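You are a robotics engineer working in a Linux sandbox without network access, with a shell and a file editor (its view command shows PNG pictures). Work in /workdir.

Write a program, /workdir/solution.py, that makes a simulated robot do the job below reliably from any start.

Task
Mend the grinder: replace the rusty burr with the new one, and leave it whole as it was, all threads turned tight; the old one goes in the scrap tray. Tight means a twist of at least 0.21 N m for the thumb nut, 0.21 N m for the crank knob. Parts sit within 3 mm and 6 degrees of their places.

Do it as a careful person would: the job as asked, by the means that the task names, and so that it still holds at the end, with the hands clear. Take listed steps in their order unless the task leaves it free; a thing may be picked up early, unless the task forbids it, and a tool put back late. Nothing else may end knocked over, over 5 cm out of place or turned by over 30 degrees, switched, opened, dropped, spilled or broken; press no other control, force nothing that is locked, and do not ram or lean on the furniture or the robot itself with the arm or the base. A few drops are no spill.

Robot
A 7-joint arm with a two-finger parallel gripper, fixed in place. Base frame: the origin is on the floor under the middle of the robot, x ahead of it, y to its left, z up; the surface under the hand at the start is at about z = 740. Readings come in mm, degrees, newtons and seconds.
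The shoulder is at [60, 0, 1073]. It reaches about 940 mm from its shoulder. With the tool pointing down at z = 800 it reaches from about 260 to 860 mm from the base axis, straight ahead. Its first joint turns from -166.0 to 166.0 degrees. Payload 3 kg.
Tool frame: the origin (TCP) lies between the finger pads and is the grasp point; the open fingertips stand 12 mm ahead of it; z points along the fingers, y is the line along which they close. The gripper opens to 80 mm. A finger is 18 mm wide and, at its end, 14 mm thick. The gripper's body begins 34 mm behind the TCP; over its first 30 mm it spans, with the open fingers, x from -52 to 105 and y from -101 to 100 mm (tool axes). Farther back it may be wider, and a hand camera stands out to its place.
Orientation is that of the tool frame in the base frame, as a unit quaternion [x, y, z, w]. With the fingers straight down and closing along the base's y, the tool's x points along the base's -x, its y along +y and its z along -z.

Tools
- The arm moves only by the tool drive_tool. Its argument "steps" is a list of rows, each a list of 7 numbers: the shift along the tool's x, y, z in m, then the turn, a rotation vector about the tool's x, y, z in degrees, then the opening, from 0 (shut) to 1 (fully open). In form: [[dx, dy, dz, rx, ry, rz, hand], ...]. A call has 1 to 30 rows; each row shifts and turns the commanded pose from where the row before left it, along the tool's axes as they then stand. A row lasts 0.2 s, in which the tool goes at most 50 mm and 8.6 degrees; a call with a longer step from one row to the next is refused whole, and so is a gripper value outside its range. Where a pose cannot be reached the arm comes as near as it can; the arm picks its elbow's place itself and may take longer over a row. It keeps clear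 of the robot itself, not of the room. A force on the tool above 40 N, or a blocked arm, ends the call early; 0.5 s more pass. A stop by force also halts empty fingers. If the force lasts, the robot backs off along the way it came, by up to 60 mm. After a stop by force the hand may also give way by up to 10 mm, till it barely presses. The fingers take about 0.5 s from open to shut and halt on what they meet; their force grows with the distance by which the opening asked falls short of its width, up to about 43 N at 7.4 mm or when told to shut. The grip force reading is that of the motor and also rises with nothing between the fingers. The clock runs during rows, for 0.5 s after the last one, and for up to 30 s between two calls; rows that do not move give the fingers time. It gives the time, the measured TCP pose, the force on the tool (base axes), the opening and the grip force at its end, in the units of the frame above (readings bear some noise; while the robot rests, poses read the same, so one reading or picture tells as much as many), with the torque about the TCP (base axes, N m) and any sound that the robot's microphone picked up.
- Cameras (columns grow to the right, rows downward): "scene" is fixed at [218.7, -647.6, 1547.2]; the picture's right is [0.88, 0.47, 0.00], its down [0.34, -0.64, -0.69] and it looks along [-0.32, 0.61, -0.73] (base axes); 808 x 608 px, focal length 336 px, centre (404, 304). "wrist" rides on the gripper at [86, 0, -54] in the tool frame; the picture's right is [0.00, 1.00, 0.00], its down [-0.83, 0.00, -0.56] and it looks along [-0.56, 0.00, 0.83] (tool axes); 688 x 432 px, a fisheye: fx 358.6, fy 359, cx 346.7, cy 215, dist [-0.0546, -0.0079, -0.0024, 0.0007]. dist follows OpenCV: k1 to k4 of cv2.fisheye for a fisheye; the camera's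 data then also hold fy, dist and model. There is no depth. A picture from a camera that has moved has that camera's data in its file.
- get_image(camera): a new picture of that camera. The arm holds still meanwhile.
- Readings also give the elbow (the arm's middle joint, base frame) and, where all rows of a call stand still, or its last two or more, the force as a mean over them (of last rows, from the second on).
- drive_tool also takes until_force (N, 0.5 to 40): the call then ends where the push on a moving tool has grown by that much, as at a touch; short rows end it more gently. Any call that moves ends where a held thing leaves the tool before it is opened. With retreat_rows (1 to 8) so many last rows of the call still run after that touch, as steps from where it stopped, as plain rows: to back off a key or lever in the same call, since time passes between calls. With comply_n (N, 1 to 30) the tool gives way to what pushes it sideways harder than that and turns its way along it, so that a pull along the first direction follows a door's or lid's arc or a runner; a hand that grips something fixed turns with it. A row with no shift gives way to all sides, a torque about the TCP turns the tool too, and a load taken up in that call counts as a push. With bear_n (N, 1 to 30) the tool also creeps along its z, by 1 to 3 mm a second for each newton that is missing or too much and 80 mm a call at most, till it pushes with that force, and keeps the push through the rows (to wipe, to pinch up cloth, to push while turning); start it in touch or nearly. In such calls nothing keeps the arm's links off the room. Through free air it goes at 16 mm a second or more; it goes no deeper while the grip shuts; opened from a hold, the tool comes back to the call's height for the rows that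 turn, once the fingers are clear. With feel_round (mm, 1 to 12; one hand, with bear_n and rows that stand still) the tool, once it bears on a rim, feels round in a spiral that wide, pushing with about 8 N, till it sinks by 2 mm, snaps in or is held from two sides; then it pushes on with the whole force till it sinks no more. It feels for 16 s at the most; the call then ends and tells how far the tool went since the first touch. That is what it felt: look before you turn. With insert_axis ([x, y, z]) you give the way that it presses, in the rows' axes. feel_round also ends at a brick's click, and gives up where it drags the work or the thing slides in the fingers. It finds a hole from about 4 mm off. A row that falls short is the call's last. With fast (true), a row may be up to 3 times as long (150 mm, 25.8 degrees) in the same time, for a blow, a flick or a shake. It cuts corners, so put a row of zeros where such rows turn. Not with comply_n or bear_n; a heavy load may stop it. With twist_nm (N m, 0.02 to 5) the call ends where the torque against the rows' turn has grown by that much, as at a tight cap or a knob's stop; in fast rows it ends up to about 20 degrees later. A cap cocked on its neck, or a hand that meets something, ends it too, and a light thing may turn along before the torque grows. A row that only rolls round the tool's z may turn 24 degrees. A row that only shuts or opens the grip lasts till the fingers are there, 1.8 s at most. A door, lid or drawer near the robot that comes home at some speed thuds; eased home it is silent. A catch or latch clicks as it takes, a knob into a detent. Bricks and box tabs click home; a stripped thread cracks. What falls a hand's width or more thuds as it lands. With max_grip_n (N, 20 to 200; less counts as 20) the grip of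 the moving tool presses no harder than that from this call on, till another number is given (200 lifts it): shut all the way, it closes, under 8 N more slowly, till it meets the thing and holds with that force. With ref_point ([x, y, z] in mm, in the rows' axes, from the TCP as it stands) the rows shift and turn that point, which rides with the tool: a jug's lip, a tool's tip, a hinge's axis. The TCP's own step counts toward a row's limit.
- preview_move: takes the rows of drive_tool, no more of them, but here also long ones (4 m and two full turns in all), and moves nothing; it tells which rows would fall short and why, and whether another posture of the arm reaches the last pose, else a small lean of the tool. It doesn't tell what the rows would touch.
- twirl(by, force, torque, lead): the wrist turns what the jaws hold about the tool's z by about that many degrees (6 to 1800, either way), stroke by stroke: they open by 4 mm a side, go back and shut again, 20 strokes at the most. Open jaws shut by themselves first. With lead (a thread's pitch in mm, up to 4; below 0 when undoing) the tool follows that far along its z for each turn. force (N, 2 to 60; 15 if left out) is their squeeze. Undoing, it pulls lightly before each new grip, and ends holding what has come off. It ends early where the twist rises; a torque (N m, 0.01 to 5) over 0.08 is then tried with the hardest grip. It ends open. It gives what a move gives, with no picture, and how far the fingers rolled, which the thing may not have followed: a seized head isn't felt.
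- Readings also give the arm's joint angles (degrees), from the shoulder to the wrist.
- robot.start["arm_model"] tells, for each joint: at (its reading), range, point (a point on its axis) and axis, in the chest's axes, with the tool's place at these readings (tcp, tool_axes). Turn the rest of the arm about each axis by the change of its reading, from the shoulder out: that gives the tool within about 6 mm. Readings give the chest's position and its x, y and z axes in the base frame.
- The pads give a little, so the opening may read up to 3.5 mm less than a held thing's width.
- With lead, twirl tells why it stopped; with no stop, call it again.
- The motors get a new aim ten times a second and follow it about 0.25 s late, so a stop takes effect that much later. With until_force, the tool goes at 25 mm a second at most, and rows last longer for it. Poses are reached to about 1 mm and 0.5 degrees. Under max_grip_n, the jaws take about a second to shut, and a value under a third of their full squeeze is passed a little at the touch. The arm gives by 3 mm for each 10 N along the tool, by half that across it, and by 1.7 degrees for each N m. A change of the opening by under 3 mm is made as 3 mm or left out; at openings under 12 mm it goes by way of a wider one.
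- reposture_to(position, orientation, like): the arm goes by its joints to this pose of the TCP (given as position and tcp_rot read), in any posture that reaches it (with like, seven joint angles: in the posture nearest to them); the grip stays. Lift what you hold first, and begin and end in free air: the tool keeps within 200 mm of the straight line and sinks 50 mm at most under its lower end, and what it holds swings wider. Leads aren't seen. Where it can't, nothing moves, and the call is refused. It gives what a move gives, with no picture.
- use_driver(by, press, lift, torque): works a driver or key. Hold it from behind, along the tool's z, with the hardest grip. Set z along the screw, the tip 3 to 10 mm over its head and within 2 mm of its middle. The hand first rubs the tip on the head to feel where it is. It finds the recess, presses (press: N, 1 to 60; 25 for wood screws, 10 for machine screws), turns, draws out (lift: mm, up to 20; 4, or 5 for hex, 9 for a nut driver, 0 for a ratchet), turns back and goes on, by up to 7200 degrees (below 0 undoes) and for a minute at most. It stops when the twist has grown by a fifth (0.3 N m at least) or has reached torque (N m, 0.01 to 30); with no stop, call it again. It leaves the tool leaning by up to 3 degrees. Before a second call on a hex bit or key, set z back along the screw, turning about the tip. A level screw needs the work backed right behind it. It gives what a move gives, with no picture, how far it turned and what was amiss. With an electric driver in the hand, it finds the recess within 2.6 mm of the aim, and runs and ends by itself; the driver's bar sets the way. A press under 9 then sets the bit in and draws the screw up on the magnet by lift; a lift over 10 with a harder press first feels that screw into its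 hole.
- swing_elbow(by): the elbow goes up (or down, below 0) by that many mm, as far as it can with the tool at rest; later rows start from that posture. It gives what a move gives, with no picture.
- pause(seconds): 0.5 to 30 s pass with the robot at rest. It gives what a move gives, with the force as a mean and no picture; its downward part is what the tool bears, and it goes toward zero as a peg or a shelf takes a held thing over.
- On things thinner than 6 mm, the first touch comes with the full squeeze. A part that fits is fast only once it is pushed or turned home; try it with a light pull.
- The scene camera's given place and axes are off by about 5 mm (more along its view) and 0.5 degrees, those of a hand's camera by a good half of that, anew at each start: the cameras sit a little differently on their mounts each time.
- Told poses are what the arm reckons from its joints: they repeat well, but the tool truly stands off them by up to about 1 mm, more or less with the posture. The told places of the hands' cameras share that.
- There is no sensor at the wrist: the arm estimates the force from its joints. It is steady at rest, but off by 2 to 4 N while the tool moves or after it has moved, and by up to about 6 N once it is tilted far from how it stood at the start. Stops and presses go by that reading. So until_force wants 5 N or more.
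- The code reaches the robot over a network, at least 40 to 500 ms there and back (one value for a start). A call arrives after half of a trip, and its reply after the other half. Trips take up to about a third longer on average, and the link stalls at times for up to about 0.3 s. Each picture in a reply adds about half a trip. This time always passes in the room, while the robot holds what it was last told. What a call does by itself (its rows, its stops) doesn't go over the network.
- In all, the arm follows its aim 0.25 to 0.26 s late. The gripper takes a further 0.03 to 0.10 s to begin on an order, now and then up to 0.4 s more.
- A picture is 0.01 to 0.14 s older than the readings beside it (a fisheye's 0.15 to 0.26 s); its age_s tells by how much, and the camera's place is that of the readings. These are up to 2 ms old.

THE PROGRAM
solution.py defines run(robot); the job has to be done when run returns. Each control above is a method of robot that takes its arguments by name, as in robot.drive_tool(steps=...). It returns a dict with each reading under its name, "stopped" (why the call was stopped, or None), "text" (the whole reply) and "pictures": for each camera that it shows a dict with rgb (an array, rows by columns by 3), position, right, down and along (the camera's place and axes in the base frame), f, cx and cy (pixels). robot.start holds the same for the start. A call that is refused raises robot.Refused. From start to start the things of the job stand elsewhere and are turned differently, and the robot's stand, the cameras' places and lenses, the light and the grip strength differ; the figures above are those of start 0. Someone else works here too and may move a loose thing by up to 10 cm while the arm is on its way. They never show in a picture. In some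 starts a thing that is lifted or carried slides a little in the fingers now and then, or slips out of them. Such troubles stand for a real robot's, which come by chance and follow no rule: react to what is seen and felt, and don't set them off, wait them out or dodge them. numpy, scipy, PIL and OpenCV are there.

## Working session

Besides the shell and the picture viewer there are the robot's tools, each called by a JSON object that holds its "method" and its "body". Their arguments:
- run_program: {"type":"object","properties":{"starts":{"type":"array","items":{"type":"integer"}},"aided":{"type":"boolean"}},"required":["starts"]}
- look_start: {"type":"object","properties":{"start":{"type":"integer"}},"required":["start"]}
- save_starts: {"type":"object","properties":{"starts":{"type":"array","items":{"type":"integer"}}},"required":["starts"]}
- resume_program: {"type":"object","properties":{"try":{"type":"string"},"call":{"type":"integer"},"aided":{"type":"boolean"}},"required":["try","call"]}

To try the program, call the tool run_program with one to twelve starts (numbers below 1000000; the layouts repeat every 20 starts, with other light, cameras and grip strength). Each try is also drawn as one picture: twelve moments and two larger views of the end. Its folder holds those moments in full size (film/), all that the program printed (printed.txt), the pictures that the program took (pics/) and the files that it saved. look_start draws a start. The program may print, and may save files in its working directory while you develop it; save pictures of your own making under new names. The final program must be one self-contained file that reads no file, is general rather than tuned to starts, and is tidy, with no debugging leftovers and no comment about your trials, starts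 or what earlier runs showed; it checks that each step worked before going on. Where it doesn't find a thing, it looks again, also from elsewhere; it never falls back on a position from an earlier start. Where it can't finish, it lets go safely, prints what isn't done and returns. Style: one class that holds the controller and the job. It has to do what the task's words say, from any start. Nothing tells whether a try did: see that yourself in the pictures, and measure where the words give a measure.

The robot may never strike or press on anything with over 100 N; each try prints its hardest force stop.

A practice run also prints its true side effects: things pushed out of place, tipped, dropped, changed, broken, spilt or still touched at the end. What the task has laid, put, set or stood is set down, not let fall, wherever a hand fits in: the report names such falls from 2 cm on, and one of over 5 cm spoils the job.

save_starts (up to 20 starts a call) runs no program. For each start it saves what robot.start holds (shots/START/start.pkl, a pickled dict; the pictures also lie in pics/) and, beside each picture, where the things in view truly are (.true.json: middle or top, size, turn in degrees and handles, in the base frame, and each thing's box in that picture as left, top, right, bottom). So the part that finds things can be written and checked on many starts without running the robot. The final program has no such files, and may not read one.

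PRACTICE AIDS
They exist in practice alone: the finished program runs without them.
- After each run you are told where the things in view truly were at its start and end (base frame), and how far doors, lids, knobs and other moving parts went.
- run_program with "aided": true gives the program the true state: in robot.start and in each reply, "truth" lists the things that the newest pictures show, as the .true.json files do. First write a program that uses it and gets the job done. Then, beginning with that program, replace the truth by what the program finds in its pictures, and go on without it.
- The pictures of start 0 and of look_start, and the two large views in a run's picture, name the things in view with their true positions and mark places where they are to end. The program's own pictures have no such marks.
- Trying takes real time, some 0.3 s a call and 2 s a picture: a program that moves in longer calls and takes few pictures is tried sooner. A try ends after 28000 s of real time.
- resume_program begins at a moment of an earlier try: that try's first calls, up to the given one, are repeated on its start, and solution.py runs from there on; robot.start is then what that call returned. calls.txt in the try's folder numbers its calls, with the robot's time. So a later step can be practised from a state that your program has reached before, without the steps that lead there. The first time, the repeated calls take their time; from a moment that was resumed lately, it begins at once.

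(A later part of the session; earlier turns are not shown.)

{"method": "run_program", "body": {"starts": [902,903,906,907,909,910,911,912,913,914,915,916]}}

```text
start 902: the program ran to its end; ended at 1665 s after 680 calls; force stops 0; side effects: none; picture: runs/066_start902/film.png
truly, at the start (base frame, mm): new burr middle [521.0, 293.0, 755.0], turned -129.0 degrees; ring burr middle [515.0, 444.0, 787.0], turned -45.0 degrees; grinder hopper middle [515.0, 444.0, 822.0], turned -45.0 degrees; bearing bridge middle [515.0, 444.0, 854.0], turned -45.0 degrees; grinder crank middle [543.0, 472.0, 890.0], turned -45.0 degrees; thumb nut middle [468.0, 491.0, 814.0], turned -45.0 degrees; thumb nut middle [561.0, 397.0, 814.0], turned -45.0 degrees; crank knob middle [515.0, 444.0, 884.0], turned -45.0 degrees; scrap tray top [349.0, 577.0, 744.0], turned -152.0 degrees
truly, at the end (base frame, mm): new burr middle [515.0, 444.0, 793.0], turned 135.0 degrees; ring burr middle [515.0, 444.0, 787.0], turned -45.0 degrees; grinder hopper middle [515.0, 445.0, 823.0], turned -45.0 degrees; bearing bridge middle [515.0, 444.0, 854.0], turned -47.0 degrees; grinder crank middle [543.0, 471.0, 890.0], turned -47.0 degrees; thumb nut middle [468.0, 491.0, 814.0], turned 83.0 degrees; thumb nut middle [561.0, 397.0, 814.0], turned 96.0 degrees; crank knob middle [515.0, 444.0, 884.0], turned 116.0 degrees; rusty burr middle [350.0, 579.0, 759.0], turned -57.0 degrees; scrap tray top [349.0, 577.0, 744.0], turned -152.0 degrees; leaflet middle [723.0, 571.0, 873.0], turned -51.0 degrees; scrap tray middle [349.0, 577.0, 752.0], turned -62.0 degrees
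The grinder is mended.

start 903: the program ran to its end; ended at 1480 s after 613 calls; force stops 0; side effects: none; picture: runs/066_start903/film.png
truly, at the start (base frame, mm): new burr middle [673.0, 205.0, 755.0], turned 9.0 degrees; ring burr middle [585.0, 373.0, 787.0], turned -45.0 degrees; grinder hopper middle [585.0, 373.0, 822.0], turned -45.0 degrees; bearing bridge middle [586.0, 373.0, 854.0], turned -45.0 degrees; grinder crank middle [613.0, 401.0, 890.0], turned -45.0 degrees; thumb nut middle [539.0, 420.0, 814.0], turned -45.0 degrees; thumb nut middle [632.0, 327.0, 814.0], turned -45.0 degrees; crank knob middle [585.0, 373.0, 884.0], turned -45.0 degrees; scrap tray top [645.0, 526.0, 744.0], turned -60.0 degrees
truly, at the end (base frame, mm): new burr middle [585.0, 374.0, 793.0], turned -135.0 degrees; ring burr middle [586.0, 374.0, 787.0], turned -46.0 degrees; grinder hopper middle [586.0, 373.0, 823.0], turned -45.0 degrees; bearing bridge middle [585.0, 374.0, 854.0], turned -45.0 degrees; grinder crank middle [614.0, 401.0, 890.0], turned -46.0 degrees; thumb nut middle [539.0, 420.0, 814.0], turned 147.0 degrees; thumb nut middle [632.0, 327.0, 814.0], turned 103.0 degrees; crank knob middle [585.0, 373.0, 884.0], turned 137.0 degrees; rusty burr middle [645.0, 526.0, 759.0], turned -78.0 degrees; scrap tray top [645.0, 526.0, 744.0], turned -60.0 degrees; scrap tray middle [645.0, 526.0, 752.0], turned 30.0 degrees; leaflet middle [832.0, 629.0, 873.0], turned -45.0 degrees
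The grinder is mended.

start 906: the program ran to its end; ended at 1772 s after 717 calls; force stops 0; side effects: none; picture: runs/066_start906/film.png
truly, at the start (base frame, mm): new burr middle [715.0, 515.0, 755.0], turned -6.0 degrees; ring burr middle [585.0, 444.0, 787.0], turned -45.0 degrees; grinder hopper middle [585.0, 444.0, 822.0], turned -45.0 degrees; bearing bridge middle [585.0, 444.0, 854.0], turned -45.0 degrees; grinder crank middle [613.0, 472.0, 890.0], turned -45.0 degrees; thumb nut middle [539.0, 491.0, 814.0], turned -45.0 degrees; thumb nut middle [632.0, 398.0, 814.0], turned -45.0 degrees; crank knob middle [585.0, 444.0, 884.0], turned -45.0 degrees; scrap tray top [332.0, 605.0, 744.0], turned -144.0 degrees
truly, at the end (base frame, mm): new burr middle [585.0, 444.0, 793.0], turned 135.0 degrees; ring burr middle [586.0, 444.0, 787.0], turned -44.0 degrees; grinder hopper middle [585.0, 444.0, 822.0], turned -45.0 degrees; bearing bridge middle [585.0, 444.0, 854.0], turned -46.0 degrees; grinder crank middle [613.0, 472.0, 890.0], turned -46.0 degrees; thumb nut middle [539.0, 491.0, 814.0], turned -157.0 degrees; thumb nut middle [632.0, 398.0, 814.0], turned 138.0 degrees; crank knob middle [585.0, 444.0, 884.0], turned 139.0 degrees; rusty burr middle [333.0, 607.0, 759.0], turned 94.0 degrees; scrap tray top [333.0, 605.0, 744.0], turned -144.0 degrees; leaflet middle [733.0, 749.0, 873.0], turned -43.0 degrees; scrap tray middle [333.0, 605.0, 752.0], turned -54.0 degrees
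Trouble: the hopper slipped out of the fingers.
Trouble: the new burr slipped out of the fingers.
Trouble: the left nut slipped out of the fingers.
The grinder is mended.

start 907: the program ran to its end; ended at 1681 s after 634 calls; force stops 0; side effects: none; picture: runs/066_start907/film.png
truly, at the start (base frame, mm): new burr middle [425.0, 260.0, 755.0], turned 108.0 degrees; ring burr middle [550.0, 409.0, 787.0], turned -45.0 degrees; grinder hopper middle [550.0, 409.0, 822.0], turned -45.0 degrees; bearing bridge middle [550.0, 409.0, 854.0], turned -45.0 degrees; grinder crank middle [578.0, 437.0, 890.0], turned -45.0 degrees; thumb nut middle [503.0, 455.0, 814.0], turned -45.0 degrees; thumb nut middle [597.0, 362.0, 814.0], turned -45.0 degrees; crank knob middle [550.0, 409.0, 884.0], turned -45.0 degrees; scrap tray top [304.0, 481.0, 744.0], turned -168.0 degrees; scrap tray middle [304.0, 481.0, 752.0], turned -78.0 degrees
truly, at the end (base frame, mm): new burr middle [550.0, 409.0, 793.0], turned 45.0 degrees; ring burr middle [551.0, 409.0, 787.0], turned -44.0 degrees; grinder hopper middle [551.0, 408.0, 822.0], turned -45.0 degrees; bearing bridge middle [551.0, 409.0, 854.0], turned -45.0 degrees; grinder crank middle [579.0, 436.0, 890.0], turned -47.0 degrees; thumb nut middle [503.0, 455.0, 814.0], turned -75.0 degrees; thumb nut middle [597.0, 362.0, 814.0], turned 143.0 degrees; crank knob middle [550.0, 409.0, 884.0], turned 114.0 degrees; rusty burr middle [304.0, 481.0, 759.0], turned -105.0 degrees; scrap tray top [304.0, 481.0, 744.0], turned -168.0 degrees; scrap tray middle [304.0, 481.0, 752.0], turned -78.0 degrees; leaflet middle [822.0, 624.0, 873.0], turned -45.0 degrees
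The grinder is mended.

start 909: the program ran to its end; ended at 1566 s after 621 calls; force stops 0; side effects: none; picture: runs/066_start909/film.png
truly, at the start (base frame, mm): new burr middle [341.0, 651.0, 755.0], turned 160.0 degrees; ring burr middle [200.0, 578.0, 787.0], turned 0.0 degrees; grinder hopper middle [200.0, 578.0, 822.0], turned 0.0 degrees; bearing bridge middle [200.0, 578.0, 854.0], turned 0.0 degrees; grinder crank middle [200.0, 618.0, 890.0], turned 0.0 degrees; thumb nut middle [134.0, 578.0, 814.0], turned 0.0 degrees; thumb nut middle [266.0, 578.0, 814.0], turned 0.0 degrees; crank knob middle [200.0, 578.0, 884.0], turned 0.0 degrees; scrap tray top [21.0, 649.0, 744.0], turned -115.0 degrees
truly, at the end (base frame, mm): new burr middle [200.0, 578.0, 793.0], turned 90.0 degrees; ring burr middle [200.0, 578.0, 787.0], turned 0.0 degrees; grinder hopper middle [200.0, 579.0, 823.0], turned 0.0 degrees; bearing bridge middle [200.0, 579.0, 854.0], turned -1.0 degrees; grinder crank middle [202.0, 618.0, 890.0], turned -3.0 degrees; thumb nut middle [134.0, 578.0, 814.0], turned -128.0 degrees; thumb nut middle [266.0, 578.0, 813.0], turned 101.0 degrees; crank knob middle [200.0, 578.0, 884.0], turned 177.0 degrees; rusty burr middle [21.0, 650.0, 759.0], turned -79.0 degrees; scrap tray top [21.0, 649.0, 744.0], turned -115.0 degrees; scrap tray middle [21.0, 649.0, 752.0], turned -25.0 degrees; leaflet middle [83.0, 886.0, 873.0], turned -3.0 degrees
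Trouble: the bridge slipped out of the fingers.
The grinder is mended.

start 910: the program ran to its end; ended at 1541 s after 637 calls; force stops 0; side effects: none; picture: runs/066_start910/film.png
truly, at the start (base frame, mm): new burr middle [681.0, 277.0, 755.0], turned -116.0 degrees; ring burr middle [515.0, 373.0, 787.0], turned -45.0 degrees; grinder hopper middle [515.0, 373.0, 822.0], turned -45.0 degrees; bearing bridge middle [515.0, 373.0, 854.0], turned -45.0 degrees; grinder crank middle [543.0, 401.0, 890.0], turned -45.0 degrees; thumb nut middle [468.0, 420.0, 814.0], turned -45.0 degrees; thumb nut middle [561.0, 327.0, 814.0], turned -45.0 degrees; crank knob middle [515.0, 373.0, 884.0], turned -45.0 degrees; scrap tray top [259.0, 545.0, 744.0], turned -134.0 degrees
truly, at the end (base frame, mm): new burr middle [515.0, 373.0, 793.0], turned -135.0 degrees; ring burr middle [515.0, 374.0, 787.0], turned -45.0 degrees; grinder hopper middle [515.0, 373.0, 822.0], turned -45.0 degrees; bearing bridge middle [515.0, 374.0, 854.0], turned -46.0 degrees; grinder crank middle [543.0, 401.0, 890.0], turned -46.0 degrees; thumb nut middle [468.0, 420.0, 814.0], turned -153.0 degrees; thumb nut middle [561.0, 327.0, 814.0], turned 140.0 degrees; crank knob middle [515.0, 373.0, 884.0], turned -176.0 degrees; rusty burr middle [259.0, 547.0, 759.0], turned -140.0 degrees; scrap tray top [259.0, 545.0, 744.0], turned -134.0 degrees; leaflet middle [720.0, 629.0, 873.0], turned -54.0 degrees; scrap tray middle [259.0, 545.0, 752.0], turned -44.0 degrees
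Trouble: the knob is not where it was.
The grinder is mended.

start 911: the program ran to its end; ended at 1412 s after 595 calls; force stops 0; side effects: none; picture: runs/066_start911/film.png
truly, at the start (base frame, mm): new burr middle [792.0, 258.0, 755.0], turned 52.0 degrees; ring burr middle [515.0, 373.0, 787.0], turned -45.0 degrees; grinder hopper middle [515.0, 373.0, 822.0], turned -45.0 degrees; bearing bridge middle [515.0, 373.0, 854.0], turned -45.0 degrees; grinder crank middle [543.0, 401.0, 890.0], turned -45.0 degrees; thumb nut middle [468.0, 420.0, 814.0], turned -45.0 degrees; thumb nut middle [561.0, 327.0, 814.0], turned -45.0 degrees; crank knob middle [515.0, 373.0, 884.0], turned -45.0 degrees; scrap tray top [325.0, 569.0, 744.0], turned -169.0 degrees; scrap tray middle [325.0, 569.0, 752.0], turned -79.0 degrees
truly, at the end (base frame, mm): new burr middle [515.0, 374.0, 793.0], turned 45.0 degrees; ring burr middle [514.0, 373.0, 787.0], turned -44.0 degrees; grinder hopper middle [515.0, 373.0, 822.0], turned -45.0 degrees; bearing bridge middle [515.0, 374.0, 854.0], turned -45.0 degrees; grinder crank middle [543.0, 400.0, 890.0], turned -47.0 degrees; thumb nut middle [468.0, 420.0, 814.0], turned -159.0 degrees; thumb nut middle [561.0, 327.0, 814.0], turned 145.0 degrees; crank knob middle [515.0, 373.0, 884.0], turned 107.0 degrees; rusty burr middle [325.0, 570.0, 759.0], turned -68.0 degrees; scrap tray top [325.0, 569.0, 744.0], turned -169.0 degrees; leaflet middle [669.0, 612.0, 873.0], turned -30.0 degrees; scrap tray middle [325.0, 569.0, 752.0], turned -79.0 degrees
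The grinder is mended.

start 912: the program ran to its end; ended at 1442 s after 612 calls; force stops 0; side effects: none; picture: runs/066_start912/film.png
truly, at the start (base frame, mm): new burr middle [545.0, 488.0, 755.0], turned -118.0 degrees; ring burr middle [585.0, 303.0, 787.0], turned -45.0 degrees; grinder hopper middle [585.0, 303.0, 822.0], turned -45.0 degrees; bearing bridge middle [586.0, 303.0, 854.0], turned -45.0 degrees; grinder crank middle [613.0, 331.0, 890.0], turned -45.0 degrees; thumb nut middle [539.0, 349.0, 814.0], turned -45.0 degrees; thumb nut middle [632.0, 256.0, 814.0], turned -45.0 degrees; crank knob middle [585.0, 303.0, 884.0], turned -45.0 degrees; scrap tray top [342.0, 493.0, 744.0], turned -103.0 degrees
truly, at the end (base frame, mm): new burr middle [586.0, 303.0, 793.0], turned 135.0 degrees; ring burr middle [586.0, 303.0, 787.0], turned -45.0 degrees; grinder hopper middle [585.0, 303.0, 822.0], turned -45.0 degrees; bearing bridge middle [585.0, 303.0, 854.0], turned -45.0 degrees; grinder crank middle [614.0, 330.0, 890.0], turned -46.0 degrees; thumb nut middle [539.0, 349.0, 814.0], turned 65.0 degrees; thumb nut middle [632.0, 256.0, 814.0], turned 153.0 degrees; crank knob middle [585.0, 303.0, 884.0], turned 94.0 degrees; rusty burr middle [341.0, 494.0, 759.0], turned -91.0 degrees; scrap tray top [342.0, 493.0, 744.0], turned -103.0 degrees; leaflet middle [854.0, 482.0, 873.0], turned -54.0 degrees; scrap tray middle [342.0, 493.0, 752.0], turned -13.0 degrees
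Trouble: the right nut is not where it was.
The grinder is mended.

start 913: the program ran to its end; ended at 1431 s after 619 calls; force stops 0; side effects: none; picture: runs/066_start913/film.png
truly, at the start (base frame, mm): new burr middle [230.0, 820.0, 755.0], turned 149.0 degrees; ring burr middle [200.0, 678.0, 787.0], turned 0.0 degrees; grinder hopper middle [200.0, 678.0, 822.0], turned 0.0 degrees; bearing bridge middle [200.0, 678.0, 854.0], turned 0.0 degrees; grinder crank middle [200.0, 718.0, 890.0], turned 0.0 degrees; thumb nut middle [134.0, 678.0, 814.0], turned 0.0 degrees; thumb nut middle [266.0, 678.0, 814.0], turned 0.0 degrees; crank knob middle [200.0, 678.0, 884.0], turned 0.0 degrees; rusty burr middle [200.0, 678.0, 793.0], turned 0.0 degrees; scrap tray top [-3.0, 724.0, 744.0], turned -51.0 degrees
truly, at the end (base frame, mm): new burr middle [200.0, 678.0, 793.0], turned 90.0 degrees; ring burr middle [200.0, 678.0, 787.0], turned -1.0 degrees; grinder hopper middle [200.0, 679.0, 823.0], turned 0.0 degrees; bearing bridge middle [200.0, 678.0, 854.0], turned -1.0 degrees; grinder crank middle [201.0, 717.0, 890.0], turned -2.0 degrees; thumb nut middle [134.0, 678.0, 814.0], turned -119.0 degrees; thumb nut middle [266.0, 678.0, 813.0], turned 94.0 degrees; crank knob middle [200.0, 678.0, 884.0], turned -176.0 degrees; rusty burr middle [-3.0, 725.0, 759.0], turned -25.0 degrees; scrap tray top [-3.0, 724.0, 744.0], turned -51.0 degrees; scrap tray middle [-3.0, 724.0, 752.0], turned 39.0 degrees; leaflet middle [186.0, 1022.0, 873.0], turned 1.0 degrees
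The grinder is mended.

start 914: the program ran to its end; ended at 1699 s after 649 calls; force stops 0; side effects: none; picture: runs/066_start914/film.png
truly, at the start (base frame, mm): new burr middle [511.0, 553.0, 755.0], turned -108.0 degrees; ring burr middle [550.0, 409.0, 787.0], turned -45.0 degrees; grinder hopper middle [550.0, 409.0, 822.0], turned -45.0 degrees; bearing bridge middle [550.0, 409.0, 854.0], turned -45.0 degrees; grinder crank middle [578.0, 437.0, 890.0], turned -45.0 degrees; thumb nut middle [503.0, 455.0, 814.0], turned -45.0 degrees; thumb nut middle [597.0, 362.0, 814.0], turned -45.0 degrees; crank knob middle [550.0, 409.0, 884.0], turned -45.0 degrees; rusty burr middle [550.0, 409.0, 793.0], turned -45.0 degrees; scrap tray top [268.0, 518.0, 744.0], turned -168.0 degrees; scrap tray middle [268.0, 518.0, 752.0], turned -78.0 degrees
truly, at the end (base frame, mm): new burr middle [550.0, 409.0, 793.0], turned 136.0 degrees; ring burr middle [551.0, 409.0, 787.0], turned -45.0 degrees; grinder hopper middle [550.0, 410.0, 822.0], turned -45.0 degrees; bearing bridge middle [550.0, 409.0, 854.0], turned -46.0 degrees; grinder crank middle [579.0, 436.0, 890.0], turned -47.0 degrees; thumb nut middle [503.0, 455.0, 814.0], turned 173.0 degrees; thumb nut middle [597.0, 362.0, 814.0], turned 165.0 degrees; crank knob middle [550.0, 409.0, 884.0], turned 138.0 degrees; rusty burr middle [268.0, 519.0, 759.0], turned -138.0 degrees; scrap tray top [268.0, 518.0, 744.0], turned -168.0 degrees; leaflet middle [737.0, 671.0, 873.0], turned -36.0 degrees; scrap tray middle [268.0, 518.0, 752.0], turned -78.0 degrees
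The grinder is mended.

start 915: the program ran to its end; ended at 1440 s after 633 calls; force stops 0; side effects: none; picture: runs/066_start915/film.png
truly, at the start (base frame, mm): new burr middle [486.0, 157.0, 755.0], turned 170.0 degrees; ring burr middle [515.0, 373.0, 787.0], turned -45.0 degrees; grinder hopper middle [515.0, 373.0, 822.0], turned -45.0 degrees; bearing bridge middle [515.0, 373.0, 854.0], turned -45.0 degrees; grinder crank middle [543.0, 401.0, 890.0], turned -45.0 degrees; thumb nut middle [468.0, 420.0, 814.0], turned -45.0 degrees; thumb nut middle [561.0, 327.0, 814.0], turned -45.0 degrees; crank knob middle [515.0, 373.0, 884.0], turned -45.0 degrees; rusty burr middle [515.0, 373.0, 793.0], turned -45.0 degrees; scrap tray top [270.0, 544.0, 744.0], turned -156.0 degrees
truly, at the end (base frame, mm): new burr middle [515.0, 373.0, 793.0], turned 136.0 degrees; ring burr middle [515.0, 373.0, 787.0], turned -45.0 degrees; grinder hopper middle [514.0, 374.0, 822.0], turned -45.0 degrees; bearing bridge middle [515.0, 374.0, 854.0], turned -46.0 degrees; grinder crank middle [544.0, 400.0, 890.0], turned -47.0 degrees; thumb nut middle [468.0, 420.0, 814.0], turned 98.0 degrees; thumb nut middle [561.0, 327.0, 814.0], turned 150.0 degrees; crank knob middle [515.0, 373.0, 884.0], turned -124.0 degrees; rusty burr middle [269.0, 547.0, 759.0], turned -96.0 degrees; scrap tray top [270.0, 544.0, 744.0], turned -156.0 degrees; leaflet middle [813.0, 480.0, 873.0], turned -39.0 degrees; scrap tray middle [270.0, 544.0, 752.0], turned -66.0 degrees
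Trouble: the left nut is not where it was.
The grinder is mended.

start 916: the program ran to its end; ended at 1729 s after 682 calls; force stops 0; side effects: none; picture: runs/066_start916/film.png
truly, at the start (base frame, mm): new burr middle [719.0, 387.0, 755.0], turned -63.0 degrees; ring burr middle [515.0, 515.0, 787.0], turned -45.0 degrees; grinder hopper middle [515.0, 515.0, 822.0], turned -45.0 degrees; bearing bridge middle [515.0, 515.0, 854.0], turned -45.0 degrees; grinder crank middle [543.0, 543.0, 890.0], turned -45.0 degrees; thumb nut middle [468.0, 562.0, 814.0], turned -45.0 degrees; thumb nut middle [561.0, 468.0, 814.0], turned -45.0 degrees; crank knob middle [515.0, 515.0, 884.0], turned -45.0 degrees; rusty burr middle [515.0, 515.0, 793.0], turned -45.0 degrees; scrap tray top [388.0, 620.0, 744.0], turned 138.0 degrees
truly, at the end (base frame, mm): new burr middle [515.0, 515.0, 793.0], turned -135.0 degrees; ring burr middle [514.0, 515.0, 787.0], turned -44.0 degrees; grinder hopper middle [515.0, 516.0, 822.0], turned -45.0 degrees; bearing bridge middle [514.0, 515.0, 854.0], turned -46.0 degrees; grinder crank middle [543.0, 542.0, 890.0], turned -46.0 degrees; thumb nut middle [468.0, 562.0, 814.0], turned -82.0 degrees; thumb nut middle [561.0, 468.0, 814.0], turned 110.0 degrees; crank knob middle [515.0, 515.0, 884.0], turned 139.0 degrees; rusty burr middle [388.0, 620.0, 759.0], turned -88.0 degrees; scrap tray top [388.0, 620.0, 744.0], turned 138.0 degrees; scrap tray middle [388.0, 620.0, 752.0], turned -132.0 degrees; leaflet middle [824.0, 665.0, 873.0], turned -39.0 degrees
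Trouble: the rusty burr slipped out of the fingers.
Trouble: the new burr slipped out of the fingers.
Trouble: the ring does not go on.
Trouble: the hand fell short of its goal.
Trouble: the left nut slipped out of the fingers.
The grinder is mended.
```

```bash
cd /workdir && wc -l solution.py && ls -la solution.py && python3 -m py_compile solution.py && echo compiled; cat dev/mk.sh; diff -r src dev/bak/src_066 && echo same_src; grep -nE "open\(|pickle|truth|imwrite|np\.load|np\.save" solution.py; ls -dt */ | head; ls -dt tries/* runs/* 2>/dev/null | head -15
```

```text
1542 solution.py
-rw-r--r-- 1 agent agent 78763 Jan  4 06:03 solution.py
compiled
cd /workdir; cat src/[a-f]_*.py > solution.py; [ "$1" = final ] || cat dev/debug.py $1 >> solution.py; python3 -m py_compile solution.py; rm -rf __pycache__; wc -l solution.py
same_src
__pycache__/
runs/
shots/
dev/
src/
pics/
start0/
runs/066_start906
runs/066_start907
runs/066_start902
runs/066_start914
runs/066_start916
runs/066_start909
runs/066_start910
runs/066_start903
runs/066_start912
runs/066_start913
runs/066_start911
runs/066_start915
runs/065_start800
runs/065_start818
runs/065_start819
```

```bash
cd /workdir && rm -rf __pycache__ && cat src/[a-f]_*.py | cmp - solution.py && echo identical; for d in runs/066_start*; do echo "== $d"; tail -n 8 $d/printed.txt; done
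```

```text
identical
== runs/066_start902
The grinder is mended.
== runs/066_start903
The grinder is mended.
== runs/066_start906
Trouble: the hopper slipped out of the fingers.
Trouble: the new burr slipped out of the fingers.
Trouble: the left nut slipped out of the fingers.
The grinder is mended.
== runs/066_start907
The grinder is mended.
== runs/066_start909
Trouble: the bridge slipped out of the fingers.
The grinder is mended.
== runs/066_start910
Trouble: the knob is not where it was.
The grinder is mended.
== runs/066_start911
The grinder is mended.
== runs/066_start912
Trouble: the right nut is not where it was.
The grinder is mended.
== runs/066_start913
The grinder is mended.
== runs/066_start914
The grinder is mended.
== runs/066_start915
Trouble: the left nut is not where it was.
The grinder is mended.
== runs/066_start916
Trouble: the rusty burr slipped out of the fingers.
Trouble: the new burr slipped out of the fingers.
Trouble: the ring does not go on.
Trouble: the hand fell short of its goal.
Trouble: the left nut slipped out of the fingers.
The grinder is mended.
```

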